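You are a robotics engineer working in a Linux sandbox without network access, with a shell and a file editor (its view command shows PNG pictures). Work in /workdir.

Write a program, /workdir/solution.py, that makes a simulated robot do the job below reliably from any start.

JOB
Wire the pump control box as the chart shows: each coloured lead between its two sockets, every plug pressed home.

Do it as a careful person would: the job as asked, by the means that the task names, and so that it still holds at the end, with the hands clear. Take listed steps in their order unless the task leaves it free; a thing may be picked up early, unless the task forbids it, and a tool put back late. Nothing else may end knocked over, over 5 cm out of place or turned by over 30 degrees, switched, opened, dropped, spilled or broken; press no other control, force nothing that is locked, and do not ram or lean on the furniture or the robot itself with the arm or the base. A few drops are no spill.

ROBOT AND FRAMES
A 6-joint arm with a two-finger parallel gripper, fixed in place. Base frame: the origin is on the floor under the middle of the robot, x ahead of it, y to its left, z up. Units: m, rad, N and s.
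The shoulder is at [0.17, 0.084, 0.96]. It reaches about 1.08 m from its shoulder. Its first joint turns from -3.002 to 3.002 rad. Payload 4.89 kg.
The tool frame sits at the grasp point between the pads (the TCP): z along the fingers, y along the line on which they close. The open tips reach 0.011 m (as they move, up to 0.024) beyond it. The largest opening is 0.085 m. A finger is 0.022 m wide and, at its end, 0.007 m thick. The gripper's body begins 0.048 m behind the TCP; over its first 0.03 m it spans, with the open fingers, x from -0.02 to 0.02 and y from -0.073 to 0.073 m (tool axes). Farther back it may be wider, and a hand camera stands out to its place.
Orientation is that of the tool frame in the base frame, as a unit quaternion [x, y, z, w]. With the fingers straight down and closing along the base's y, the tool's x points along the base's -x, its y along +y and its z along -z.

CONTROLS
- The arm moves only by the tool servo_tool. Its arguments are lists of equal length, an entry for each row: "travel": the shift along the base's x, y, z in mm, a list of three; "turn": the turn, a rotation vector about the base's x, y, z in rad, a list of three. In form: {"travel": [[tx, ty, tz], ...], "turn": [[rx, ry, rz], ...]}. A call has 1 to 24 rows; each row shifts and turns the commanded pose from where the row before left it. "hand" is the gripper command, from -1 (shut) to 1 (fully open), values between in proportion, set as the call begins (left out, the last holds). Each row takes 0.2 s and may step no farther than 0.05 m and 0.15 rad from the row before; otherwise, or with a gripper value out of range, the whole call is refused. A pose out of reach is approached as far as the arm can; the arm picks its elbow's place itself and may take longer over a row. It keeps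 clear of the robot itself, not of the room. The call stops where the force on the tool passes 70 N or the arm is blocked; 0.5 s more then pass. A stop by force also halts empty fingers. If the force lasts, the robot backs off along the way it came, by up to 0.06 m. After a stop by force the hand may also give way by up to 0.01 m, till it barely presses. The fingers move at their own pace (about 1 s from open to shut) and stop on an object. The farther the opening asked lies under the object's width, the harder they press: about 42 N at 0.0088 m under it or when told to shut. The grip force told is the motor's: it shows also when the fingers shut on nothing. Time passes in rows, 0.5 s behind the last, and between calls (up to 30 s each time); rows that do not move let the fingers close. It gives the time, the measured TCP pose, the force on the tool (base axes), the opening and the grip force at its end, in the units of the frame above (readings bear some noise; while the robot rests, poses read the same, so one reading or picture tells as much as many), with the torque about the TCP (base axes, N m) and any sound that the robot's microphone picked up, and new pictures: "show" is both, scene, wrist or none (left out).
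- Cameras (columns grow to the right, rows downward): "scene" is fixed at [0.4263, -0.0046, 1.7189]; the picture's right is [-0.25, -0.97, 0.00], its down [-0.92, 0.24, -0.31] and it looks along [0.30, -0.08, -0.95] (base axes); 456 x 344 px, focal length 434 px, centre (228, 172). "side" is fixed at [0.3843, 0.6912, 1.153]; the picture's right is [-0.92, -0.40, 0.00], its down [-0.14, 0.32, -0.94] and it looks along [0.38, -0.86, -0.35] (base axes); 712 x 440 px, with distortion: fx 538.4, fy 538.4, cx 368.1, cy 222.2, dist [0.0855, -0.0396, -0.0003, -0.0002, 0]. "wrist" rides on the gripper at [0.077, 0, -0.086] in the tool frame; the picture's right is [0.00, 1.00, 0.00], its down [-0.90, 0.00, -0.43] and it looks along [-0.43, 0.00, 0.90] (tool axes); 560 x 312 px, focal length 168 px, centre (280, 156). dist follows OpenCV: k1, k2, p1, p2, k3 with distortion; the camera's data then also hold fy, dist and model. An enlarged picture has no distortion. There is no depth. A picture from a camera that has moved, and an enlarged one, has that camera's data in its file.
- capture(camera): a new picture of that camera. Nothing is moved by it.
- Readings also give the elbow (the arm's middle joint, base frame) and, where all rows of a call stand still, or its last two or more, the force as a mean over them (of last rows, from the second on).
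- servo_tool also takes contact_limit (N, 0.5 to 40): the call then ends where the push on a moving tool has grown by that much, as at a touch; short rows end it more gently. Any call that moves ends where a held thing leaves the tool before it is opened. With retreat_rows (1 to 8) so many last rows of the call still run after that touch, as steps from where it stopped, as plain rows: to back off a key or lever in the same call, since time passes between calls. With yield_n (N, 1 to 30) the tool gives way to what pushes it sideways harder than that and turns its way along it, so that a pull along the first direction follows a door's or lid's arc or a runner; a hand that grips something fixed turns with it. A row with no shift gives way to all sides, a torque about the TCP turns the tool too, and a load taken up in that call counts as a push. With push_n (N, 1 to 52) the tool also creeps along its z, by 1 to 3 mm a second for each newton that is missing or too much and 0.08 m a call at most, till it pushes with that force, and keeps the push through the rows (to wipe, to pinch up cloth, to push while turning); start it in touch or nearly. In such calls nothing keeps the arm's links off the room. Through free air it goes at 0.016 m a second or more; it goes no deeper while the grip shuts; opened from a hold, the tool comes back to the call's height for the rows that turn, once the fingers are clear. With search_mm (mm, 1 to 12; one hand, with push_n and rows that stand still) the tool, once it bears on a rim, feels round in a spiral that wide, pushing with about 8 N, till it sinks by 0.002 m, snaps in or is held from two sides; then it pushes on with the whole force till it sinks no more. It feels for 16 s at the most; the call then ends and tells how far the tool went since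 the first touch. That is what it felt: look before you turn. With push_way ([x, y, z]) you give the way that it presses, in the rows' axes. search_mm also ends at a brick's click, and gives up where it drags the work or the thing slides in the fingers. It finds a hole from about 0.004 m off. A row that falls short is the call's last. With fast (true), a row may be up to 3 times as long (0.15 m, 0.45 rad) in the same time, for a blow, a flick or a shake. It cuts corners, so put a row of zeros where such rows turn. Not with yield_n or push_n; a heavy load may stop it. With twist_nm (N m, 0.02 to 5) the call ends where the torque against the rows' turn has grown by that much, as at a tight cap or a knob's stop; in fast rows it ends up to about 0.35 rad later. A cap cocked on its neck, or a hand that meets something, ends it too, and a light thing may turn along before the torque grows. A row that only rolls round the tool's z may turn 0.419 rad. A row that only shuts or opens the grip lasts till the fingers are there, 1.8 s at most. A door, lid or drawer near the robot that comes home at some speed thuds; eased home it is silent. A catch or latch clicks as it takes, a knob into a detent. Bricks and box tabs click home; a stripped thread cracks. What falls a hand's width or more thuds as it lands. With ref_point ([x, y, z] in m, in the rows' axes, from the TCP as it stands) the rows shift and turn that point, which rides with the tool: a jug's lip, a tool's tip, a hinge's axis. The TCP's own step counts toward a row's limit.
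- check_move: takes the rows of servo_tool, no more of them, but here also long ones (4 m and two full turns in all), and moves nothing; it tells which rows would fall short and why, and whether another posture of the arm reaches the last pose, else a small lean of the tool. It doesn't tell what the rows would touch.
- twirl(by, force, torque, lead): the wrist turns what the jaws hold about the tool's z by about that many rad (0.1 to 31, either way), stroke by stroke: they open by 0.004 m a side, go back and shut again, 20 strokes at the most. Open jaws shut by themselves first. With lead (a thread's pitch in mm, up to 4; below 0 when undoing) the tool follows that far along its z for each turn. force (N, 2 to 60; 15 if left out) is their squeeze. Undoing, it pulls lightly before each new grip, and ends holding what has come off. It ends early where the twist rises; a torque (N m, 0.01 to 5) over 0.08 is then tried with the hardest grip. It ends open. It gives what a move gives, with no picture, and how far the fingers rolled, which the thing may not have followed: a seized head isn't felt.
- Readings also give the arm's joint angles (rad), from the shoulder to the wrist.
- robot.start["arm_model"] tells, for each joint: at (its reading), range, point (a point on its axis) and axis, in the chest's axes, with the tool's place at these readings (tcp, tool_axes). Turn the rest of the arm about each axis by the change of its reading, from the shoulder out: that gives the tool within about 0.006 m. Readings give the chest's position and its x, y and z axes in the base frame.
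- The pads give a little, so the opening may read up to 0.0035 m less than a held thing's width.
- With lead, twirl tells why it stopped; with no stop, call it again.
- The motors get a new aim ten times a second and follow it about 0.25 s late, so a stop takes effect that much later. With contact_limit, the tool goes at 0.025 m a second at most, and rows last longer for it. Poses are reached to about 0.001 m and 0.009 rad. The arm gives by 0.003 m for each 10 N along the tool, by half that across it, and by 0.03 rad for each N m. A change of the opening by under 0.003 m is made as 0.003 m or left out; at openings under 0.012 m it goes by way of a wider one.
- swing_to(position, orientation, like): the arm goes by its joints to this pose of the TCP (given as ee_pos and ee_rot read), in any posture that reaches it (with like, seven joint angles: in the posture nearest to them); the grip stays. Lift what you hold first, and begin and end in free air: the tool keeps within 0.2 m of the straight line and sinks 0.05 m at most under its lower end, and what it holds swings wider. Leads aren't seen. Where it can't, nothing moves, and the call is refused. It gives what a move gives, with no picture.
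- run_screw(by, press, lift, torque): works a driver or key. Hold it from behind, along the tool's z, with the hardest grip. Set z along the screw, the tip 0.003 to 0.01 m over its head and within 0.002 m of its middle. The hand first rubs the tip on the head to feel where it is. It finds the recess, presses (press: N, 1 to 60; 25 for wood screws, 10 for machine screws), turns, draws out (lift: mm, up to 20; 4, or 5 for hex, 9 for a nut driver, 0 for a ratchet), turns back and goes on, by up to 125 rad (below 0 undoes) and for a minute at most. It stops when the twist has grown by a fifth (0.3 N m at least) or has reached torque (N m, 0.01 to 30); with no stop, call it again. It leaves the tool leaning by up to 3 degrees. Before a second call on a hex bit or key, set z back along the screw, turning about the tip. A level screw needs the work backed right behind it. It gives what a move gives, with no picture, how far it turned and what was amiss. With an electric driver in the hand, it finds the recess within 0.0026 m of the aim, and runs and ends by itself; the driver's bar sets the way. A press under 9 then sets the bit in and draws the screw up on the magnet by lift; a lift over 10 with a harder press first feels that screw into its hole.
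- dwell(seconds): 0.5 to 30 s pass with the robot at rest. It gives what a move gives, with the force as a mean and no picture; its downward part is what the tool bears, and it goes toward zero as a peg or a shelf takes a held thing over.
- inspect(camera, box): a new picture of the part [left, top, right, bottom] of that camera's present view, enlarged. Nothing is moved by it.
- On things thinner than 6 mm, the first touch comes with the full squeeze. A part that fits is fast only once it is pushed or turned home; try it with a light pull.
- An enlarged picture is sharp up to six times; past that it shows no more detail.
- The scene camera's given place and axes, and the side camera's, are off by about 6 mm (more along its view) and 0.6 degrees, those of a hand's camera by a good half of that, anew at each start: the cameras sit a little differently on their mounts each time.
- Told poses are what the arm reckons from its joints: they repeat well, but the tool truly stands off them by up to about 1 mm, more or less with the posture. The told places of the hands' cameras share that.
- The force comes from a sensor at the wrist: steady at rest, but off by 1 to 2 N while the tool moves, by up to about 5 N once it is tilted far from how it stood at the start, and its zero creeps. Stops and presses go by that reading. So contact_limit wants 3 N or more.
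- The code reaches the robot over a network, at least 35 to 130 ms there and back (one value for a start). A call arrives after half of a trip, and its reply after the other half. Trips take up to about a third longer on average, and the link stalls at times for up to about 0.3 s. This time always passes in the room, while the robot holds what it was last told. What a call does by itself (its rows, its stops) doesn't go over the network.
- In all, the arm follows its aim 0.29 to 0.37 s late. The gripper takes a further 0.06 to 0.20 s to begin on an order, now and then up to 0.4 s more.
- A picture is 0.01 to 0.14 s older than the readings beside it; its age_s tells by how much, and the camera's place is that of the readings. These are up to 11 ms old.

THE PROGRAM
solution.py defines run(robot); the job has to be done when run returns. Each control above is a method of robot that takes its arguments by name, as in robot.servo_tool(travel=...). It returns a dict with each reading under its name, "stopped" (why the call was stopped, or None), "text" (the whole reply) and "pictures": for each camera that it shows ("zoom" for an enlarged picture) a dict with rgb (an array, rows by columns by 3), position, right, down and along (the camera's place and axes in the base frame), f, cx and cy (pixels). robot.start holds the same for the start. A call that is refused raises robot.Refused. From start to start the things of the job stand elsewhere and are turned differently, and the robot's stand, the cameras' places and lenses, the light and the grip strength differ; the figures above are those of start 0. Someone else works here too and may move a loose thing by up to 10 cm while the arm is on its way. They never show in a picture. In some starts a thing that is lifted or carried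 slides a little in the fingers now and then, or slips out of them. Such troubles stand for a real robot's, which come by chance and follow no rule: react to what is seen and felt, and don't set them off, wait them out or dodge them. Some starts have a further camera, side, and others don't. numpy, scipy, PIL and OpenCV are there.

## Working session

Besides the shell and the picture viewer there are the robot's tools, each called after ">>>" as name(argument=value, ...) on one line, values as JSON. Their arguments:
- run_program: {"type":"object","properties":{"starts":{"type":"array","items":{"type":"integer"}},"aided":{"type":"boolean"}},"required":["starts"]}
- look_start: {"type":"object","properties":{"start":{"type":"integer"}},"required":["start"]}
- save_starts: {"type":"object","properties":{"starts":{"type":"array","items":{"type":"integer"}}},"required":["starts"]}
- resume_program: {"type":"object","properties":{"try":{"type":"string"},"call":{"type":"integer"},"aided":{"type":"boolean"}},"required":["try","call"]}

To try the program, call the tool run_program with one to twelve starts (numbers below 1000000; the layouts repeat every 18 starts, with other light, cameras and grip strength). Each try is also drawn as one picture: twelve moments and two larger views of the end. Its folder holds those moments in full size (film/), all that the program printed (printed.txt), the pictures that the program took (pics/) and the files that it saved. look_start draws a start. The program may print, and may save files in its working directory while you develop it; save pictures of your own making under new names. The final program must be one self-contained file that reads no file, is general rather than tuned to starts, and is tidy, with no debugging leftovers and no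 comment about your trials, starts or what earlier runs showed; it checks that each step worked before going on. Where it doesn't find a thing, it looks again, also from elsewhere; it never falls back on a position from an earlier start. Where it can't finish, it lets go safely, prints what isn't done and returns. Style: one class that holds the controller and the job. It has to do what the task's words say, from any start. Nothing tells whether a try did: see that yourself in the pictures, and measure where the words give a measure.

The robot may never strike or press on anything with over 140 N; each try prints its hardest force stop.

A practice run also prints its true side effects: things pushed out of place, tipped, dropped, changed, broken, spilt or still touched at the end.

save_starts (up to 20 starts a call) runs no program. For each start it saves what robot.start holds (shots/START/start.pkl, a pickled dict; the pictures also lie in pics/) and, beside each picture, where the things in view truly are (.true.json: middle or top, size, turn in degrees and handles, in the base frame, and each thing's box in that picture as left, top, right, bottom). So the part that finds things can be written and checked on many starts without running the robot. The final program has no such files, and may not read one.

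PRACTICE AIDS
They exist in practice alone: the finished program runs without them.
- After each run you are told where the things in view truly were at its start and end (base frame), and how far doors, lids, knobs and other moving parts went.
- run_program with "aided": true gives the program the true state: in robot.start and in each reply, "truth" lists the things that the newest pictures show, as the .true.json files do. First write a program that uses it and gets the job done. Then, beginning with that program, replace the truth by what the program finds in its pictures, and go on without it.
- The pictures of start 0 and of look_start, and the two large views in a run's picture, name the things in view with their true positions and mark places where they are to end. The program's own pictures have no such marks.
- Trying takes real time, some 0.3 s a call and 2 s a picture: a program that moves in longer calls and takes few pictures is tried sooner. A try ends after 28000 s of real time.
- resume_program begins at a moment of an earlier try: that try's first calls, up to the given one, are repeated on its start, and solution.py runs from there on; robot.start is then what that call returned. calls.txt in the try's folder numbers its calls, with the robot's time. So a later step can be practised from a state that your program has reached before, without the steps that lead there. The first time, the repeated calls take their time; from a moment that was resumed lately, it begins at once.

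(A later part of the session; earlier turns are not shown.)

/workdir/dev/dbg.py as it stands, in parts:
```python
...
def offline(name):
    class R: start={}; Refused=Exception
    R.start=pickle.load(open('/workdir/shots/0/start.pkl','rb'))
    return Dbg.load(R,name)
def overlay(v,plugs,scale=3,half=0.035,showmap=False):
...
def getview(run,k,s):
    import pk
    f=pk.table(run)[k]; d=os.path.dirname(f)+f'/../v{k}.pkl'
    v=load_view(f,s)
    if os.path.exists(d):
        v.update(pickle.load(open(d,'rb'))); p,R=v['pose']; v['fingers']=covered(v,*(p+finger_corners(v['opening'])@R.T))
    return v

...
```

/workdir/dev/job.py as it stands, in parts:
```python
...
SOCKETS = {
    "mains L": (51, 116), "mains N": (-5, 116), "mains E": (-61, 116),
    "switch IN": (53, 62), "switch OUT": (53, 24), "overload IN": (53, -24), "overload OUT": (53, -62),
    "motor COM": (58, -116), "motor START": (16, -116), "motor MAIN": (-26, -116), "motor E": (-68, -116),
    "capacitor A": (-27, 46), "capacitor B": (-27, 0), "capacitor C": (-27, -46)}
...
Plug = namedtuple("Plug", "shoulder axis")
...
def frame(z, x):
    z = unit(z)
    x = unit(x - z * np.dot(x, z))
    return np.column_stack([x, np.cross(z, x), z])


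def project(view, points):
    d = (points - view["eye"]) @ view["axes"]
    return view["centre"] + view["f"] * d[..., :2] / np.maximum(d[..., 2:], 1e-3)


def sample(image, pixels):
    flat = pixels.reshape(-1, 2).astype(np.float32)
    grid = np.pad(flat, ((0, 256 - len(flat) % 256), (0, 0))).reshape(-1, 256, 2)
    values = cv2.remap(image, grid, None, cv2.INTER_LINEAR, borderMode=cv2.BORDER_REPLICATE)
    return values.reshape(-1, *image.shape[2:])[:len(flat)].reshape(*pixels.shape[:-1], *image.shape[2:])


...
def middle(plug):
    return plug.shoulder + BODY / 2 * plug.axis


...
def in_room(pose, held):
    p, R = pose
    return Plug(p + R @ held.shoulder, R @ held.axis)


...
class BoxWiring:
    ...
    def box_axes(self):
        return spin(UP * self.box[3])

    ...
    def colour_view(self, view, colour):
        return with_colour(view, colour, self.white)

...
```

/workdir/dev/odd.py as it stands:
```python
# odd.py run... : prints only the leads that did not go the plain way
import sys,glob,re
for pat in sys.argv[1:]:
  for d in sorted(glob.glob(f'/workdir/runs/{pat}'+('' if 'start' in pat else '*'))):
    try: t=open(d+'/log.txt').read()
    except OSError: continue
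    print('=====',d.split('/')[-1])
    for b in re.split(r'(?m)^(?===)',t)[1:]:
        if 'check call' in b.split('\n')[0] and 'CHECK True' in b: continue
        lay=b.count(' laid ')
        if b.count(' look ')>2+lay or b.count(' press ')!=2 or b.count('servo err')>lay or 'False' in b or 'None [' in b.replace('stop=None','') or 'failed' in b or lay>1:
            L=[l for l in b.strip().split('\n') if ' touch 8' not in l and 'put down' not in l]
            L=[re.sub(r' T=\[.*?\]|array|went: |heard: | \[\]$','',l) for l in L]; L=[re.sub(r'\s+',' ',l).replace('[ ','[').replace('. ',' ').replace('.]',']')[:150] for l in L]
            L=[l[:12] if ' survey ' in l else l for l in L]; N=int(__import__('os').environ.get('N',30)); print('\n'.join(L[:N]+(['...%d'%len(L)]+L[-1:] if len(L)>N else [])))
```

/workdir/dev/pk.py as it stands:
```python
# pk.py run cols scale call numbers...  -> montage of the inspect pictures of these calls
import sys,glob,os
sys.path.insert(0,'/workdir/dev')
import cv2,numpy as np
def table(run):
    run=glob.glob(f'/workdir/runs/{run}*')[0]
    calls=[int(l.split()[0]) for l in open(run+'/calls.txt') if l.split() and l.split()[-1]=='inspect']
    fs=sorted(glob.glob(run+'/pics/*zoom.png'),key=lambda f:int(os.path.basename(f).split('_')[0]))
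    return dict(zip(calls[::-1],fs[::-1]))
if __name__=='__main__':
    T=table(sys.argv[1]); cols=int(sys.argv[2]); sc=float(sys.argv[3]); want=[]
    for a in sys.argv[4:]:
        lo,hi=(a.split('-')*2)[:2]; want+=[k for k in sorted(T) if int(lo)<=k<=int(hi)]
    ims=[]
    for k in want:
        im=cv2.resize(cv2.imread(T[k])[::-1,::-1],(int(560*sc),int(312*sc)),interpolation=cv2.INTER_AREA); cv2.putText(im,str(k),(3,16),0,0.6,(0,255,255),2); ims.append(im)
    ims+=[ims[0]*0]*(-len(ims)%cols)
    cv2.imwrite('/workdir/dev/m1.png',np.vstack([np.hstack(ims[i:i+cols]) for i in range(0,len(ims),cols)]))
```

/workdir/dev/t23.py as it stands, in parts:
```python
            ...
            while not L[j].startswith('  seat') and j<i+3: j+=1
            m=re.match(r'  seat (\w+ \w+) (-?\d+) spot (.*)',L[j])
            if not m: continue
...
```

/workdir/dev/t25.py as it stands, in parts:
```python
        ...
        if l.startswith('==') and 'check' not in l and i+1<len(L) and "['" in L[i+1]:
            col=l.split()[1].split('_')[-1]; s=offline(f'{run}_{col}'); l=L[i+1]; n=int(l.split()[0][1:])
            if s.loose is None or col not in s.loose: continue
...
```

>>> run_program(starts=[23,15,9,12,20,7])

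```text
start 23: the program ran to its end; ended at 818 s after 432 calls; force stops 0; side effects: none; picture: runs/030_start23/film.png
truly, at the start (base frame, m): brown lead middle [0.909, 0.302, 0.743]; brown plug middle [0.91, 0.239, 0.746], turned -18.0 degrees; brown plug middle [0.87, 0.252, 0.746], turned -18.0 degrees; red lead middle [0.778, 0.393, 0.743]; red plug middle [0.807, 0.337, 0.746], turned 8.0 degrees; red plug middle [0.766, 0.331, 0.746], turned 8.0 degrees; blue lead middle [0.738, 0.32, 0.743]; blue plug middle [0.777, 0.265, 0.746], turned 15.0 degrees; blue plug middle [0.737, 0.254, 0.746], turned 15.0 degrees; green lead middle [0.65, 0.44, 0.742]; green plug middle [0.629, 0.347, 0.746], turned -25.0 degrees; green plug middle [0.591, 0.364, 0.746], turned -25.0 degrees; black lead middle [0.969, -0.095, 0.743]; black plug middle [0.991, -0.035, 0.746], turned 0.0 degrees; black plug middle [0.949, -0.035, 0.746], turned 0.0 degrees; orange lead middle [0.877, -0.176, 0.743]
truly, at the end (base frame, m): brown lead middle [0.826, 0.169, 0.854]; brown plug middle [0.823, 0.142, 0.794], turned -170.0 degrees; brown plug middle [0.821, 0.196, 0.794], turned -172.0 degrees; red lead middle [0.827, 0.08, 0.854]; red plug middle [0.823, 0.056, 0.794], turned -157.0 degrees; red plug middle [0.823, 0.104, 0.794], turned -155.0 degrees; blue lead middle [0.757, 0.162, 0.855]; blue plug middle [0.743, 0.126, 0.794], turned -175.0 degrees; blue plug middle [0.765, 0.196, 0.794], turned 173.0 degrees; green lead middle [0.723, 0.077, 0.834]; green plug middle [0.702, -0.036, 0.794], turned -69.0 degrees; green plug middle [0.709, 0.196, 0.794], turned 113.0 degrees; black lead middle [0.831, -0.008, 0.854]; black plug middle [0.823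, 0.018, 0.794], turned 26.0 degrees; black plug middle [0.828, -0.036, 0.794], turned 37.0 degrees; orange lead middle [0.773, 0.007, 0.855]
looks 17 surveys 1 presses 14 laid 3 take-fails 0 no-partner 0 freed 0 again 0 pops 0 servo 3 travel 0
#431 CHECK True  All leads are wired as the chart shows.

start 15: the program ran to its end; ended at 680 s after 394 calls; force stops 0; side effects: none; picture: runs/030_start15/film.png
truly, at the start (base frame, m): brown lead middle [0.834, 0.211, 0.743]; brown plug middle [0.835, 0.147, 0.746], turned -18.0 degrees; brown plug middle [0.795, 0.16, 0.746], turned -18.0 degrees; red lead middle [0.674, 0.207, 0.743]; red plug middle [0.712, 0.156, 0.746], turned 17.0 degrees; red plug middle [0.671, 0.144, 0.746], turned 17.0 degrees; blue lead middle [0.493, 0.101, 0.743]; blue plug middle [0.526, 0.044, 0.746], turned 12.0 degrees; blue plug middle [0.485, 0.035, 0.746], turned 12.0 degrees; green lead middle [0.446, 0.235, 0.742]; green plug middle [0.506, 0.158, 0.746], turned 26.0 degrees; green plug middle [0.465, 0.144, 0.746], turned 28.0 degrees; black lead middle [0.763, -0.352, 0.743]; black plug middle [0.77, -0.289, 0.746], turned 13.0 degrees; black plug middle [0.729, -0.298, 0.746], turned 12.0 degrees; orange lead middle [0.644, -0.357, 0.743]
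truly, at the end (base frame, m): brown lead middle [0.727, 0.018, 0.854]; brown plug middle [0.723, -0.008, 0.794], turned -133.0 degrees; brown plug middle [0.722, 0.046, 0.794], turned -157.0 degrees; red lead middle [0.728, -0.07, 0.854]; red plug middle [0.723, -0.094, 0.794], turned -133.0 degrees; red plug middle [0.723, -0.046, 0.794], turned -157.0 degrees; blue lead middle [0.659, 0.009, 0.855]; blue plug middle [0.643, -0.024, 0.794], turned -161.0 degrees; blue plug middle [0.665, 0.046, 0.794], turned -172.0 degrees; green lead middle [0.623, -0.071, 0.846]; green plug middle [0.609, 0.047, 0.794], turned 113.0 degrees; green plug middle [0.602, -0.186, 0.794], turned 144.0 degrees; black lead middle [0.73, -0.159, 0.854]; black plug middle [0.723, -0.132, 0.794], turned 35.0 degrees; black plug middle [0.728, -0.186, 0.794], turned 38.0 degrees; orange lead middle [0.675, -0.149, 0.856]
looks 14 surveys 1 presses 16 laid 0 take-fails 0 no-partner 0 freed 0 again 0 pops 0 servo 0 travel 0
#393 CHECK True  All leads are wired as the chart shows.

start 9: the program ran to its end; ended at 757 s after 438 calls; force stops 0; side effects: none; picture: runs/030_start9/film.png
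truly, at the start (base frame, m): brown lead middle [0.809, 0.247, 0.743]; brown plug middle [0.791, 0.186, 0.746], turned -35.0 degrees; brown plug middle [0.757, 0.21, 0.746], turned -35.0 degrees; red lead middle [0.699, 0.335, 0.743]; red plug middle [0.709, 0.272, 0.746], turned -10.0 degrees; red plug middle [0.668, 0.28, 0.746], turned -10.0 degrees; blue lead middle [0.596, 0.32, 0.743]; blue plug middle [0.622, 0.259, 0.746], turned 4.0 degrees; blue plug middle [0.58, 0.256, 0.746], turned 4.0 degrees; green lead middle [0.523, 0.278, 0.742]; green plug middle [0.518, 0.183, 0.746], turned -15.0 degrees; green plug middle [0.477, 0.194, 0.746], turned -15.0 degrees; black lead middle [0.855, -0.197, 0.743]; black plug middle [0.866, -0.134, 0.746], turned 9.0 degrees; black plug middle [0.825, -0.14, 0.746], turned 9.0 degrees; orange lead middle [0.681, -0.232, 0.743]
truly, at the end (base frame, m): brown lead middle [0.727, 0.119, 0.854]; brown plug middle [0.723, 0.092, 0.794], turned -159.0 degrees; brown plug middle [0.721, 0.146, 0.794], turned -172.0 degrees; red lead middle [0.727, 0.031, 0.854]; red plug middle [0.723, 0.006, 0.794], turned -136.0 degrees; red plug middle [0.723, 0.054, 0.794], turned -158.0 degrees; blue lead middle [0.658, 0.11, 0.855]; blue plug middle [0.643, 0.076, 0.794], turned -158.0 degrees; blue plug middle [0.665, 0.146, 0.794], turned -139.0 degrees; green lead middle [0.622, 0.03, 0.831]; green plug middle [0.602, -0.086, 0.794], turned -40.0 degrees; green plug middle [0.609, 0.146, 0.794], turned 127.0 degrees; black lead middle [0.73, -0.059, 0.854]; black plug middle [0.723, -0.032, 0.794], turned 23.0 degrees; black plug middle [0.728, -0.086, 0.794], turned 37.0 degrees; orange lead middle [0.674, -0.044, 0.855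]
looks 17 surveys 2 presses 15 laid 0 take-fails 0 no-partner 0 freed 1 again 0 pops 1 servo 1 travel 0
#437 CHECK True  All leads are wired as the chart shows.

start 12: the program ran to its end; ended at 936 s after 551 calls; force stops 0; side effects: none; picture: runs/030_start12/film.png
truly, at the start (base frame, m): brown lead middle [0.812, 0.338, 0.743]; brown plug middle [0.814, 0.274, 0.746], turned -18.0 degrees; brown plug middle [0.774, 0.287, 0.746], turned -18.0 degrees; red lead middle [0.702, 0.346, 0.743]; red plug middle [0.713, 0.284, 0.746], turned -9.0 degrees; red plug middle [0.672, 0.29, 0.746], turned -9.0 degrees; blue lead middle [0.537, 0.205, 0.743]; blue plug middle [0.526, 0.14, 0.746], turned -28.0 degrees; blue plug middle [0.49, 0.159, 0.746], turned -27.0 degrees; green lead middle [0.473, 0.392, 0.742]; green plug middle [0.545, 0.33, 0.746], turned 36.0 degrees; green plug middle [0.511, 0.305, 0.746], turned 36.0 degrees; black lead middle [0.776, -0.278, 0.743]; black plug middle [0.772, -0.214, 0.746], turned 23.0 degrees; black plug middle [0.733, -0.23, 0.746], turned 23.0 degrees; orange lead middle [0.684, -0.229, 0.743]
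truly, at the end (base frame, m): brown lead middle [0.729, 0.119, 0.854]; brown plug middle [0.724, 0.092, 0.794], turned -155.0 degrees; brown plug middle [0.721, 0.146, 0.794], turned -158.0 degrees; red lead middle [0.729, 0.03, 0.854]; red plug middle [0.723, 0.006, 0.794], turned -136.0 degrees; red plug middle [0.724, 0.054, 0.794], turned -158.0 degrees; blue lead middle [0.66, 0.108, 0.855]; blue plug middle [0.644, 0.076, 0.794], turned 178.0 degrees; blue plug middle [0.665, 0.145, 0.794], turned 173.0 degrees; green lead middle [0.624, 0.026, 0.834]; green plug middle [0.602, -0.087, 0.794], turned -75.0 degrees; green plug middle [0.609, 0.146, 0.794], turned 113.0 degrees; black lead middle [0.73, -0.06, 0.854]; black plug middle [0.723, -0.032, 0.794], turned 23.0 degrees; black plug middle [0.728, -0.086, 0.794], turned 21.0 degrees; orange lead middle [0.672, -0.045, 0.856]
looks 15 surveys 1 presses 15 laid 1 take-fails 0 no-partner 0 freed 0 again 1 pops 0 servo 1 travel 0
#484 CHECK False #550 CHECK True  All leads are wired as the chart shows.

start 20: the program ran to its end; ended at 1003 s after 593 calls; force stops 0; side effects: none; picture: runs/030_start20/film.png
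truly, at the start (base frame, m): brown lead middle [0.938, 0.424, 0.743]; brown plug middle [0.956, 0.363, 0.746], turned -4.0 degrees; brown plug middle [0.914, 0.365, 0.746], turned -3.0 degrees; red lead middle [0.829, 0.444, 0.743]; red plug middle [0.822, 0.381, 0.746], turned -25.0 degrees; red plug middle [0.784, 0.398, 0.746], turned -24.0 degrees; blue lead middle [0.75, 0.367, 0.743]; blue plug middle [0.756, 0.302, 0.746], turned -13.0 degrees; blue plug middle [0.715, 0.311, 0.746], turned -13.0 degrees; green lead middle [0.559, 0.447, 0.742]; green plug middle [0.605, 0.364, 0.746], turned 16.0 degrees; green plug middle [0.565, 0.352, 0.746], turned 16.0 degrees; black lead middle [0.854, -0.203, 0.743]; black plug middle [0.838, -0.141, 0.746], turned 34.0 degrees; black plug middle [0.803, -0.164, 0.746], turned 33.0 degrees; orange lead middle [0.766, -0.152, 0.743]
truly, at the end (base frame, m): brown lead middle [0.829, 0.22, 0.853]; brown plug middle [0.823, 0.192, 0.794], turned -138.0 degrees; brown plug middle [0.821, 0.246, 0.794], turned -172.0 degrees; red lead middle [0.828, 0.13, 0.854]; red plug middle [0.823, 0.106, 0.794], turned -143.0 degrees; red plug middle [0.823, 0.154, 0.794], turned -157.0 degrees; blue lead middle [0.76, 0.209, 0.855]; blue plug middle [0.743, 0.176, 0.794], turned -168.0 degrees; blue plug middle [0.766, 0.246, 0.794], turned 171.0 degrees; green lead middle [0.725, 0.129, 0.834]; green plug middle [0.702, 0.014, 0.794], turned -68.0 degrees; green plug middle [0.709, 0.246, 0.794], turned 128.0 degrees; black lead middle [0.832, 0.041, 0.854]; black plug middle [0.824, 0.068, 0.794], turned 23.0 degrees; black plug middle [0.828, 0.014, 0.794], turned 23.0 degrees; orange lead middle [0.773, 0.057, 0.856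]
looks 18 surveys 1 presses 18 laid 4 take-fails 0 no-partner 0 freed 0 again 2 pops 0 servo 4 travel 0
#550 CHECK False #592 CHECK True  All leads are wired as the chart shows.

start 7: the program ran to its end; ended at 826 s after 458 calls; force stops 0; side effects: none; picture: runs/030_start7/film.png
truly, at the start (base frame, m): brown lead middle [0.994, 0.277, 0.743]; brown plug middle [1.011, 0.215, 0.746], turned -4.0 degrees; brown plug middle [0.969, 0.218, 0.746], turned -4.0 degrees; red lead middle [0.861, 0.375, 0.743]; red plug middle [0.877, 0.313, 0.746], turned -5.0 degrees; red plug middle [0.835, 0.317, 0.746], turned -5.0 degrees; blue lead middle [0.758, 0.405, 0.743]; blue plug middle [0.778, 0.342, 0.746], turned -1.0 degrees; blue plug middle [0.736, 0.343, 0.746], turned 0.0 degrees; green lead middle [0.622, 0.282, 0.742]; green plug middle [0.677, 0.204, 0.746], turned 22.0 degrees; green plug middle [0.639, 0.188, 0.746], turned 23.0 degrees; black lead middle [0.937, -0.208, 0.743]; black plug middle [0.953, -0.146, 0.746], turned 6.0 degrees; black plug middle [0.911, -0.15, 0.746], turned 6.0 degrees; orange lead middle [0.812, -0.26, 0.743]
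truly, at the end (base frame, m): brown lead middle [0.88, 0.17, 0.853]; brown plug middle [0.874, 0.142, 0.794], turned -113.0 degrees; brown plug middle [0.871, 0.196, 0.794], turned -156.0 degrees; red lead middle [0.878, 0.08, 0.854]; red plug middle [0.873, 0.056, 0.794], turned -142.0 degrees; red plug middle [0.873, 0.104, 0.794], turned -156.0 degrees; blue lead middle [0.81, 0.159, 0.855]; blue plug middle [0.793, 0.126, 0.794], turned -162.0 degrees; blue plug middle [0.815, 0.196, 0.794], turned 173.0 degrees; green lead middle [0.776, 0.077, 0.837]; green plug middle [0.752, -0.036, 0.794], turned -73.0 degrees; green plug middle [0.759, 0.196, 0.794], turned 128.0 degrees; black lead middle [0.881, -0.009, 0.854]; black plug middle [0.873, 0.018, 0.794], turned 34.0 degrees; black plug middle [0.879, -0.036, 0.794], turned 37.0 degrees; orange lead middle [0.823, 0.006, 0.856]
looks 17 surveys 1 presses 14 laid 3 take-fails 0 no-partner 0 freed 0 again 0 pops 0 servo 3 travel 0
#457 CHECK True  All leads are wired as the chart shows.
```

```bash
cd /workdir; sed -i "s/if ' touch 8' not in l and 'put down' not in l/if ' touch 8' not in l and 'put down' not in l and 'inhand' not in l/" dev/odd.py; N=24 python3 dev/odd.py 030 | cut -c1-140; grep -h "AGAIN" runs/030*/log.txt; grep -h CHECK runs/030_start12/log.txt runs/030_start20/log.txt | cut -c1-700
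```

```text
===== 030_start12
== 030_start12_check call 394
#466 AGAIN purple motor MAIN
#471 take True [-26 -116 1] 35 90 5.0 0.0119
#473 press 24 822.8 [-25.8 -116.3 0.4] 22.7
#484 CHECK False bla:1.7/1.3/1.9 bla:0.6/1.3/1.0 bla:1.4 bla:1.2/1.1 red:3.0 red:0.5/0.7/0.7 red:1.8/2.2 red:0.5/0.7/1.0 bro:2.4 bro:-0.2/0.
===== 030_start15
== 030_start15_green call 318
#322 look green [-191 219 -36] (70, 50) ['1.06 (-159 219 -36|-0.45 0.89 0.00)', '1.06 (-200 204 -36|-0.45 0.89 0.00)']
#327 take True [-159 219 -36] 35 27 5.4 0.012
#333 partner (([20., 38., -211]), ([0.06, 0.06, 1 ]))
 seat mains E -90 spot [-192 63 -42]
#342 press 22 600.9 [-60.6 115.5 9 ] 22.4
#348 press 22 609.3 [-61.3 112.2 8.8] 21.3
#355 press 22 618.8 [-60.4 119.7 -0.3] 20.5 ['snap']
#363 look green [-192 63 -20] (70, 50) ['1.00 (-180 66 -37|0.89 -0.01 0.46)']
#368 take True [-180 66 -37] 35 38 5.7 0.012
 seat motor E 75 spot [-192 63 -42]
#374 press 22 649.5 [-67.7 -115.9 0 ] 22.4 ['snap']
#381 rise True gre:0.2/0.2 gre:0.7/-0.1
DONE green True 661.2
===== 030_start20
== 030_start20_black call 21
#25 look black [44 -287 -36] (70, 50) ['1.04 (61 -262 -36|0.54 -0.84 0.00)', '1.04 (26 -285 -36|0.54 -0.84 0.00)']
 beside 94 [38, 0]
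#31 take True [61 -262 -36] 75 32 5.6 0.012
#35 servo err 27.0 t=62.9 at=[-0.5 -359.9 -35.4] F=[-0.7, -0.3, 0.3] open=0.012 stop=TOUCH
#37 laid (0 -360 -36|-0.00 -1.00 0.00) -1.0
#41 look black [-0 -372 -36] (70, 50) ['1.04 (-2 -361 -36|0.08 -1.00 0.00)', '0.70 (-5 -398 -36|0.20 0.98 0.00)']
#46 take True [-2 -361 -36] 120 5 5.3 0.012
#50 servo err 27.1 t=93.3 at=[-0.3 -358.9 -35.8] F=[1.0, 1.3, 1.0] open=0.012 stop=TOUCH
#52 laid (0 -360 -36|-0.00 -1.00 0.00) -1.0
#56 look black [-0 -372 -36] (70, 50) ['0.96 (-2 -360 -36|0.08 -1.00 0.00)']
#61 take True [-2 -360 -36] 35 4 5.3 0.012
#66 partner (([9., -29., -30]), ([-0.16, -0.17, 0.97]))
 seat overload OUT 0 spot [60 -117 0]
#74 press 22 140.3 [54 -62 -0.1] 21.4 ['snap']
#83 look black [60 -117 22] (22, 13) ['0.98 (48 -115 9|0.21 0.13 0.97)']
#88 take True [48 -115 9] 35 0 5.7 0.012
 seat motor COM 0 spot [60 -117 0]
#94 press 22 168.5 [58.8 -116 -0.2] 22.1 ['snap']
#103 rise True bla:0.3/0.2 bla:0.3/0.1
DONE black True 178.7
== 030_start20_purple call 336
#340 look purple [-169 -108 -36] (70, 50) ['1.05 (-192 -88 -36|-0.31 -0.95 0.00)', '1.05 (-152 -100 -36|-0.31 -0.95 0.00)']
#345 take True [-192 -88 -36] 35 -18 4.3 0.012
#351 partner (([53., -13., -120]), ([-0.15, -0.21, 0.97]))
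 seat motor MAIN 90 spot [-177 -69 -42]
#359 press 22 645.5 [-25.4 -115.8 10.3] 21.3
#365 press 22 653.9 [-25.3 -112.9 1.2] 21.4 ['snap']
#373 look purple [-177 -69 -20] (70, 50) ['1.00 (-150 -64 -34|0.69 0.14 0.71)']
#378 take True [-150 -64 -34] 35 -16 5.5 0.0125
 seat capacitor B 0 spot [-177 -69 -42]
#384 press 22 683.5 [-25.2 0.1 3.7] 21.0
#385 press 30 685.8 [-24.9 0.2 -2.3] 30.1
#400 AGAIN purple capacitor B
#405 take True [-27 -0 2] 35 0 5.9 0.012
#407 press 24 716.5 [-26.3 0.3 -0.3] 24.0 ['snap']
#412 rise False pur:0.6/-0.2 pur:3.7 pur:2.5/2.9
#416 rise True pur:0.0/0.2 pur:-0.2/0.6
DONE purple True 727.4
== 030_start20_check call 467
#521 AGAIN blue mains N
#526 take True [-5 116 1] 35 -90 6.6 0.0133
#528 press 24 912.5 [-4.2 117.2 -3 ] 22.2
#550 CHECK False bla:1.6/2.0 bla:1.1/0.5/0.2 bla:1.0 red:1.9 red:0.6/0.3/0.4 red:1.9/3.0/2.2 red:0.3/0.2/0.5 bro:1.7/2.0 bro:1.0/0.2/0.7 bro
===== 030_start23
===== 030_start7
===== 030_start9
== 030_start9_orange call 171
#175 look orange [24 -199 -36] (70, 50) ['0.70 (-2 -215 -36|-0.12 0.99 0.00)']
#184 survey 
#188 look orange [10 -198 -36] (70, 50) ['1.06 (-3 -184 -36|-0.09 -1.00 0.00)', '1.05 (39 -188 -36|-0.09 -1.00 0.00)']
#194 take True [-3 -184 -36] 35 -5 5.5 0.012
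#199 partner (([35., 27., -53]), ([-0.03, 0.05, 1 ]))
 seat motor START 75 spot [-21 -48 0]
#207 press 22 354.4 [16.4 -116.7 -1 ] 21.9 ['snap']
#214 look orange [-21 -48 22] (22, 13) ['0.99 (-22 -54 10|0.30 -0.05 0.95)']
#219 take True [-22 -54 10] 35 1 5.2 0.0129
 seat capacitor C 0 spot [-21 -48 0]
#225 press 22 383.7 [-26.3 -46.6 -2.5] 19.6 ['snap']
#233 rise True ora:0.1/0.3 ora:-0.1/0.3
DONE orange True 393.6
== 030_start9_green call 332
#336 look green [-166 157 -36] (70, 50) ['1.06 (-196 153 -36|0.26 0.96 0.00)', '1.06 (-155 142 -36|0.26 0.97 0.00)']
#341 take True [-196 153 -36] 35 -15 5.6 0.012
#347 partner (([45., 19., -213]), ([-0.12, 0.05, 0.99]))
 seat motor E 60 spot [-177 3 -42]
#356 press 22 621.5 [-67.5 -116.3 0.5] 20.4 ['snap']
#363 look green [-177 3 -20] (70, 50) ['0.97 (-121 89 -36|-0.00 -1.00 0.00)']
#363 FREE green motor E
#367 look green [-68 -116 12] (22, 13) ['1.00 (-68 -116 0|0.03 0.00 1.00)']
#372 take True [-68 -116 0] 35 63 5.9 0.012
#373 servo err 0.6 t=648.9 at=[-68 -115.6 70.8] F=[0.1, -0.9, -1.9] open=0.012 stop=None ['pop']
#377 partner (([45., 10., -225]), ([-0.04, 0.1 , 0.99]))
 seat mains E -75 spot [-180 24 -42]
#386 press 22 680.7 [-60.7 115.2 0.3] 21.1 ['snap']
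#394 look green [-180 24 -20] (70, 50) ['1.00 (-167 17 -35|0.76 0.35 0.55)']
#399 take True [-167 17 -35] 35 43 5.1 0.0129
 seat motor E 75 spot [-180 24 -42]
#405 press 22 710.7 [-67.7 -116.2 -0.7] 20.0 ['snap']
#413 rise True gre:0.3/1.2 gre:0.6/0.9
DONE green True 723.0
#466 AGAIN purple motor MAIN
#400 AGAIN purple capacitor B
#521 AGAIN blue mains N
#484 CHECK False bla:1.7/1.3/1.9 bla:0.6/1.3/1.0 bla:1.4 bla:1.2/1.1 red:3.0 red:0.5/0.7/0.7 red:1.8/2.2 red:0.5/0.7/1.0 bro:2.4 bro:-0.2/0.7/0.6 bro:2.5/2.5/2.0 bro:0.2/1.2/0.9 ora: ora:0.7/1.4/0.6 ora: ora:1.1/1.1/0.8 blu:2.1/2.4/8.6 blu:0.4/0.6/0.2 blu:1.8/1.8/1.5 blu:0.9/0.5/0.4 pur:1.5/1.1/1.4 pur:1.5/1.3/1.2 pur:1.4/1.1/1.3 gre:1.9/1.4 gre:0.9/-0.1/-0.2 gre:0.7/1.0
#550 CHECK True bla:1.7/1.5/1.9 bla:1.0/1.4/0.7 bla:1.8 bla:1.6/1.2 red:2.7 red:0.5/1.0/1.3 red:2.3/2.3 red:0.7/0.7/0.5 bro:2.3 bro:-0.1/0.7/0.7 bro:2.4/2.5/2.1 bro:0.4/1.4/0.7 ora: ora:0.6/0.8/0.9 ora: ora:1.1/0.8/0.5 blu:2.1/1.1/6.0 blu:0.6/0.5/0.4 blu:1.8/1.5/1.5 blu:0.3/1.1/0.5 pur:0.8/1.2/1.2 pur:1.5/1.1/1.2 gre:1.7/0.9 gre:1.0/0.9
#550 CHECK False bla:1.6/2.0 bla:1.1/0.5/0.2 bla:1.0 red:1.9 red:0.6/0.3/0.4 red:1.9/3.0/2.2 red:0.3/0.2/0.5 bro:1.7/2.0 bro:1.0/0.2/0.7 bro:2.2/1.7/1.2 bro:0.5/-0.4/0.1 ora: ora:0.7/0.4/-0.1 ora: ora:0.4/0.3/0.5 blu:1.7 blu:1.4/0.6/3.9 blu:1.4/1.0/1.4 blu:0.1/0.4/0.2 pur:0.8/1.5/1.9 pur:-0.0/0.0/0.5 pur:1.4/1.1/1.3 pur:-0.5/0.9/0.6 gre:1.1/1.4 gre:0.4/1.6
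#592 CHECK True bla:1.5/1.3/1.3 bla:0.8/0.5/0.2 bla:1.1 red:1.6 red:0.6/-0.1/0.4 red:1.9/1.6/1.3 red:0.1/0.9/0.1 bro:2.1/1.3 bro:1.9/1.3/0.9 bro:0.5/0.2 ora:1.3 ora:1.7/1.5 ora:0.6/0.3/0.7 blu:1.8/1.5/4.3 blu:1.0/0.9/1.6 blu:1.4/0.9/0.5 pur:0.7/0.7/1.1 pur:1.3/0.6/0.4 gre:1.5/0.6 gre:0.2/0.8
```

```bash
cd /workdir; cat > dev/t28.py <<'E'
from dbg import *
import pk,glob,re
def cases(pat):
  for d in sorted(glob.glob('/workdir/runs/'+pat+'_start*')):
    run=os.path.basename(d); L=open(d+'/log.txt').read().split('\n'); T=pk.table(run); s=None
    for i,l in enumerate(L):
        if l.startswith('=='):
            col=l.split()[1].split('_')[-1]
            s=s or offline(f'{run}_{col}')
        if ' inhand' not in l: continue
        k=int(l.split()[0][1:]); nxt=[]
        for x in L[i+2:]:
            if ' touch ' in x or ' press ' in x: nxt.append(x)
            elif 'servo err' not in x: break
        if not nxt: continue
        sock=np.array(SOCKETS[re.match(r'  seat (\w+ \w+)',L[i+1])[1]]); lean=np.radians(int(L[i+1].split()[3]))
        pos=lambda x:np.array([float(q) for q in re.search(r'\[(.*?)\]',x)[1].split()])
        last=[x for x in nxt if ' touch ' in x][-1]
        along=(pos(last)[:2]-sock)@[-np.cos(lean),-np.sin(lean)]
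        yield run,k,col,s,getview(run,k,s),len([x for x in nxt if ' touch ' in x]),'snap' in nxt[-1],along,pos(nxt[0])[2]
if __name__=='__main__':
    ims=[]
    for j,(run,k,col,s,v,n,ok,along,z) in enumerate(cases('0[23][890]')):
        if n>1 or not ok or j%12==0:
            pl=in_room(v['pose'],v['held']); v['range']=np.linalg.norm(pl.shoulder-v['eye'])
            im=overlay(v,[pl],scale=2,half=0.026)[::-1,::-1].copy(); cv2.putText(im,f'{run[1:3]}s{run[9:]} {k} n{n} {ok} {along:.0f}',(3,16),0,0.5,(0,255,255),2); ims.append(im)
    s=offline('030_start9_orange')
    for k in (173,175):
        v=s.colour_view(getview('030_start9',k,s),'orange'); pl=Plug(s.box[:3]+s.box_axes@[0.018,-0.186,-0.036],s.box_axes@[0,-1,0])
        ims+=[overlay(v,[pl],2,0.06),overlay(v,[pl],2,0.06,showmap=True)]
    ims+=[ims[0]*0]*(-len(ims)%4)
    cv2.imwrite('m1.png',np.vstack([np.hstack(ims[i:i+4]) for i in range(0,len(ims),4)]))
E
cd dev; python3 t28.py
```

```text
(no output)
```

View /workdir/dev/m1.png

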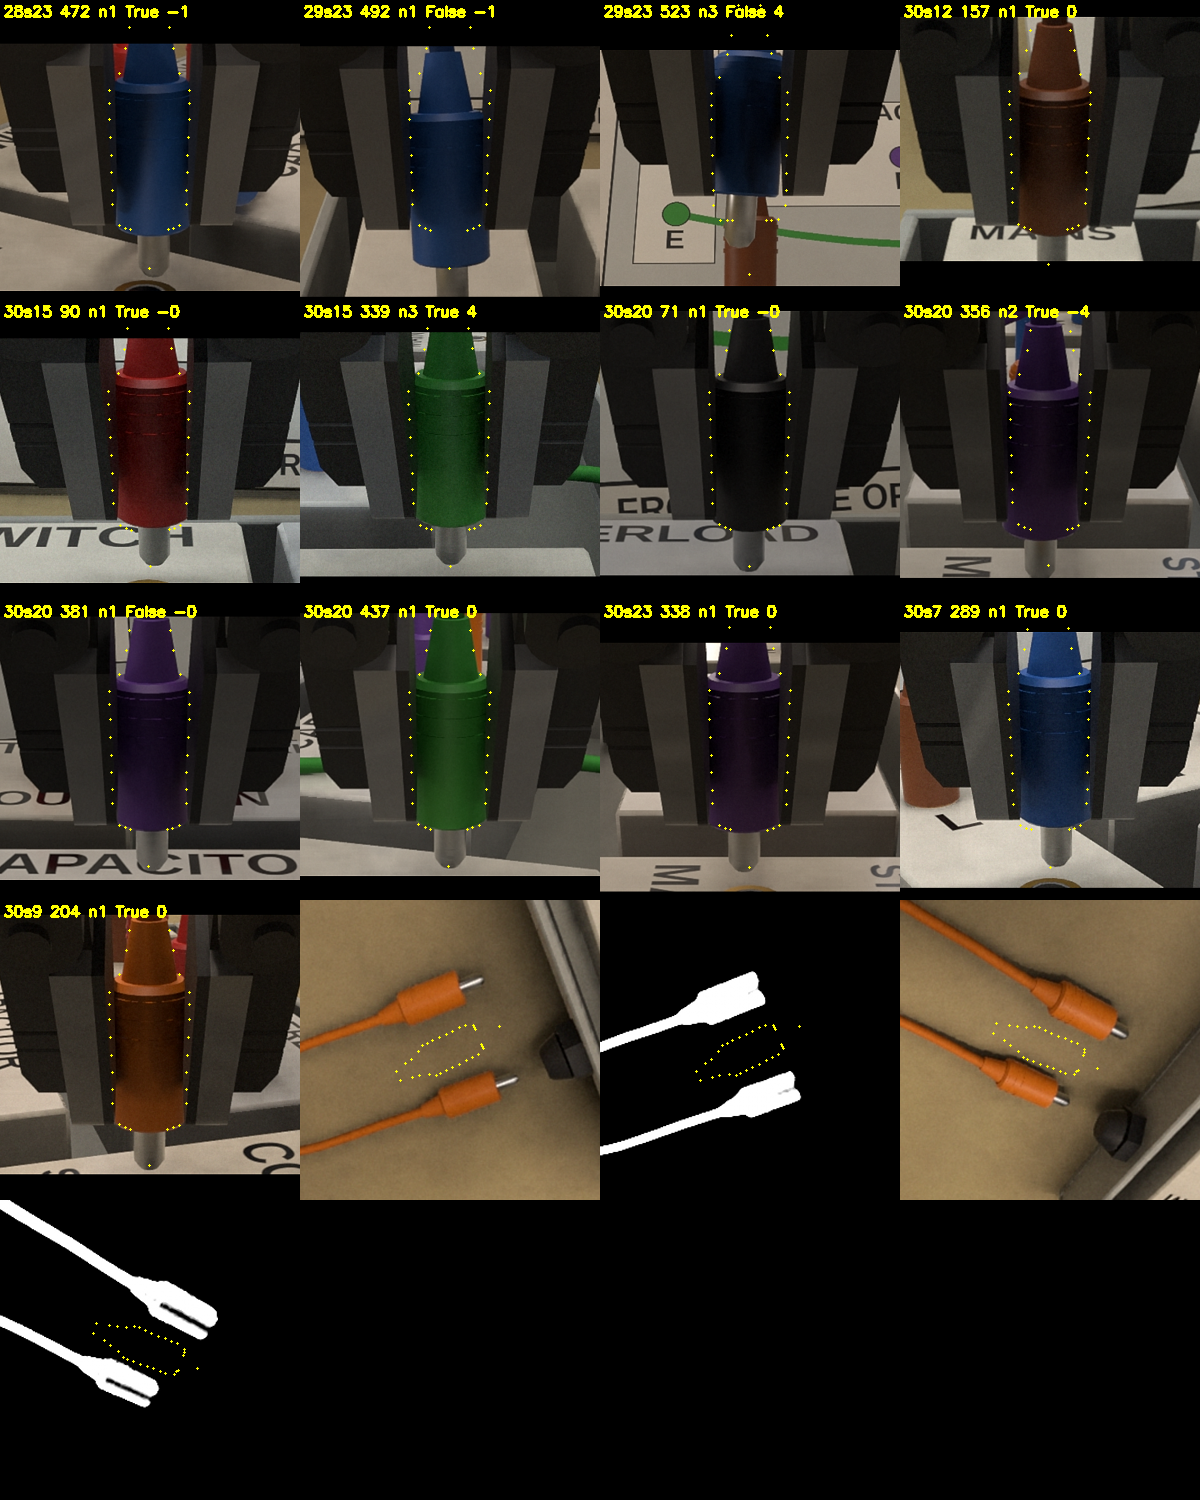

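```bash
cd /workdir; cat > dev/t29.py <<'E'
from t28 import *
def gauge(view,plug,across,RIM=0.0223,TIP=PIN,TR=0.0013,full=False):
    turn,slide=(g.reshape(-1,1) for g in np.meshgrid(np.radians(np.arange(-30,31,1.5)),np.arange(-0.008,0.008,0.0002)))
    front=frame(plug.axis,view["eye"]-plug.shoulder)[:,0]
    axis,out=np.cos(turn)*plug.axis-np.sin(turn)*front,np.cos(turn)*front+np.sin(turn)*plug.axis
    shoulder=middle(plug)+(slide-BODY/2)*axis
    level=np.log(cv2.GaussianBlur(view["rgb"],(0,0),1.0)+8)
    score=-(turn[:,0]/0.5)**2*0.1-(slide[:,0]/0.008)**2*0.1
    parts=[]
    for along,radius,sign in ((RIM,0.0064,1),(0,0.0062,-1),(-TIP,TR,0)):
        angle=np.linspace(-1,1,11)[:,None,None]
        arc=shoulder+along*axis+radius*(np.cos(angle)*out+np.sin(angle)*across)
        step=sample(level,project(view,arc+0.00025*axis))-sample(level,project(view,arc-0.00025*axis))
        e=np.tanh((sign*step.mean(-1) if sign else abs(step).mean(-1))/0.5).mean(0); parts.append(e)
        score=score+e
    i=np.argmax(score)
    return np.degrees(turn[i,0]),slide[i,0]*1000,score[i],[p[i] for p in parts]
if __name__=='__main__':
    C=list(cases('0[23][890]'))
    def run(**k):
        return np.array([gauge(v,in_room(v['pose'],v['held']),v['pose'][1][:,1],**k)[:3] for _,_,_,_,v,*_ in C])
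    for k in (dict(RIM=0.0218),dict(RIM=0.0223),dict(RIM=0.0228),dict(RIM=0.0233),dict(TIP=0.009),dict(TIP=0.01)):
        r=run(**k); print(k,np.median(r,0).round(2),np.percentile(r[:,0],[5,25,75,95]))
E
cd dev; python3 t29.py
```

```text
{'RIM': 0.0218} [ 4.5  -0.    1.67] [-16.5   3.    9.   15. ]
{'RIM': 0.0223} [ 1.5  -0.2   1.75] [-1.5  1.5  4.5 10.5]
{'RIM': 0.0228} [ 0.   -0.2   1.72] [-3.  -1.5  1.5  7.2]
{'RIM': 0.0233} [-1.5  -0.6   1.62] [-6. -3.  0. 12.]
{'TIP': 0.009} [ 3.   -0.2   1.76] [-12.3   3.    4.5   9.6]
{'TIP': 0.01} [ 1.5  -0.2   1.68] [-13.5   0.    4.5  10.5]
```

```bash
cd /workdir; cat > dev/t30.py <<'E'
from t29 import *
C=list(cases('0[23][890]'))
K=dict(RIM=0.0226,TIP=0.0094)
for run,k,col,s,v,n,ok,along,z in C:
    t,sl,sc,parts=gauge(v,in_room(v['pose'],v['held']),v['pose'][1][:,1],**K)
    if abs(t)>4 or abs(sl)>1.2 or n>1 or not ok: print(run,k,col,'n',n,ok,'along %.0f z %.1f'%(along,z),'| turn %.1f slide %.1f score %.2f'%(t,sl,sc),np.round(parts,2))
print(len(C))
for run,k,col in (('024_start11',35,'black'),('024_start11',82,'red'),('025_start15',35,'black'),('025_start15',101,'black'),('025_start9',261,'brown'),('027_start20',187,'brown'),('027_start23',97,'red')):
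    v=getview(run,k,offline(run+'_'+col)); print(run,k,gauge(v,in_room(v['pose'],v['held']),v['pose'][1][:,1],**K))
E
cd dev; python3 t30.py | sed 's/np.float[0-9]*//g' | cut -c1-150
```

```text
028_start23 472 blue n 1 True along -1 z 7.7 | turn 13.5 slide -1.6 score 1.61 [ 0.68 -0.02  0.98]
028_start23 553 blue n 1 True along -2 z 7.5 | turn 21.0 slide -2.0 score 1.62 [0.17 0.56 0.95]
028_start23 630 blue n 1 True along -1 z 9.8 | turn 1.5 slide -1.2 score 1.70 [0.41 0.84 0.45]
029_start23 472 blue n 1 True along -0 z 7.9 | turn 7.5 slide -1.4 score 2.18 [0.72 0.65 0.81]
029_start23 492 blue n 1 False along -1 z 14.0 | turn 19.5 slide -6.6 score 1.22 [0.63 0.71 0.  ]
029_start23 523 blue n 3 False along 4 z 4.6 | turn -18.0 slide 5.4 score 1.34 [0.54 0.65 0.24]
030_start12 41 black n 1 True along -0 z 8.7 | turn 0.0 slide -1.6 score 1.66 [0.82 0.84 0.  ]
030_start12 92 red n 1 True along -1 z 9.8 | turn 6.0 slide -4.2 score 1.35 [0.74 0.64 0.  ]
030_start12 111 red n 1 True along 0 z 6.2 | turn -18.0 slide 2.4 score 1.08 [0.52 0.04 0.57]
030_start12 207 orange n 1 True along -0 z 8.0 | turn 0.0 slide -1.2 score 1.19 [0.83 0.35 0.  ]
030_start12 225 orange n 1 True along 0 z 7.0 | turn -18.0 slide 3.4 score 1.16 [0.65 0.01 0.56]
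030_start12 275 blue n 1 True along 0 z 7.5 | turn 18.0 slide -2.4 score 1.21 [0.65 0.6  0.  ]
030_start12 307 purple n 1 True along 0 z 7.7 | turn 1.5 slide -1.6 score 1.32 [0.87 0.45 0.  ]
030_start12 358 green n 1 True along -1 z 7.2 | turn 4.5 slide -0.2 score 1.42 [0.87 0.55 0.  ]
030_start12 377 green n 1 True along -1 z 6.8 | turn 4.5 slide -1.4 score 1.63 [0.9  0.73 0.  ]
030_start15 140 brown n 1 True along -1 z 8.8 | turn 4.5 slide -1.6 score 1.87 [0.78 0.74 0.35]
030_start15 189 orange n 1 True along 0 z 9.4 | turn 0.0 slide -1.4 score 2.01 [0.8  0.57 0.65]
030_start15 288 purple n 1 True along 0 z 7.5 | turn 0.0 slide -1.8 score 1.56 [0.9  0.58 0.08]
030_start15 307 purple n 1 True along 0 z 8.0 | turn -4.5 slide -0.0 score 1.52 [0.8  0.57 0.15]
030_start15 339 green n 3 True along 4 z 9.1 | turn 0.0 slide 0.8 score 1.96 [0.64 0.52 0.8 ]
030_start20 305 blue n 1 True along -2 z 7.1 | turn 7.5 slide -0.8 score 1.58 [0.84 0.74 0.  ]
030_start20 356 purple n 2 True along -4 z 10.4 | turn 7.5 slide -1.8 score 1.23 [0.79 0.46 0.  ]
030_start20 381 purple n 1 False along -0 z 7.0 | turn 4.5 slide -0.2 score 1.82 [0.86 0.16 0.8 ]
030_start23 56 black n 1 True along -0 z 8.2 | turn 3.0 slide -1.6 score 1.76 [0.69 0.54 0.54]
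030_start23 106 red n 1 True along -1 z 7.9 | turn 1.5 slide -2.2 score 2.31 [0.88 0.55 0.89]
030_start23 172 brown n 1 True along 0 z 8.6 | turn 3.0 slide -2.2 score 2.23 [0.82 0.82 0.6 ]
030_start23 288 blue n 1 True along -1 z 8.3 | turn 6.0 slide -2.0 score 2.29 [0.84 0.72 0.74]
030_start23 357 purple n 1 True along 0 z 6.4 | turn 6.0 slide -0.2 score 1.91 [0.94 0.12 0.85]
030_start7 56 black n 1 True along -0 z 6.8 | turn 3.0 slide -2.0 score 1.88 [0.8  0.64 0.46]
030_start7 122 red n 1 True along -0 z 5.3 | turn 10.5 slide -0.8 score 1.75 [0.77 0.21 0.78]
030_start7 239 orange n 1 True along -0 z 7.7 | turn 1.5 slide -3.0 score 1.40 [0.81 0.27 0.33]
030_start7 341 purple n 1 True along -0 z 7.2 | turn 0.0 slide -2.2 score 1.66 [0.88 0.56 0.23]
030_start7 392 green n 1 True along 1 z 6.7 | turn 4.5 slide 0.4 score 1.78 [0.79 0.3  0.68]
030_start9 60 black n 1 True along -1 z 9.9 | turn 7.5 slide -3.4 score 1.52 [0.79 0.76 0.  ]
030_start9 252 blue n 1 True along -0 z 6.5 | turn -1.5 slide -1.2 score 1.73 [0.88 0.51 0.33]
030_start9 302 purple n 1 True along -0 z 6.8 | turn 1.5 slide -1.2 score 1.55 [0.95 0.6  0.  ]
93
024_start11 35 ((-3.0000000000000004), (0.7999999999999847), (1.4668086175860853), [(0.6470117), (0.6337888), (0.18810472)])
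024_start11 82 ((-1.5000000000000002), (-1.6000000000000112), (1.3211747149810664), [(0.6436286), (0.3891777), (0.29264256)])
025_start15 35 ((7.499999999999999), (-1.0000000000000122), (1.92937656488387), [(0.78614086), (0.7337571), (0.41789502)])
025_start15 101 ((10.5), (-1.4000000000000115), (1.7158372934945594), [(0.728405), (0.73363453), (0.2702939)])
025_start9 261 ((7.499999999999999), (0.7999999999999847), (1.7188711499211016), [(0.66971153), (0.6146078), (0.4424057)])
027_start20 187 ((13.5), (-0.4000000000000132), (1.7329155865334773), [(0.6969052), (0.65165144), (0.40681556)])
027_start23 97 ((3.0000000000000004), (-2.800000000000009), (1.2271392540873975), [(0.5523231), (0.4327698), (0.25539297)])
```

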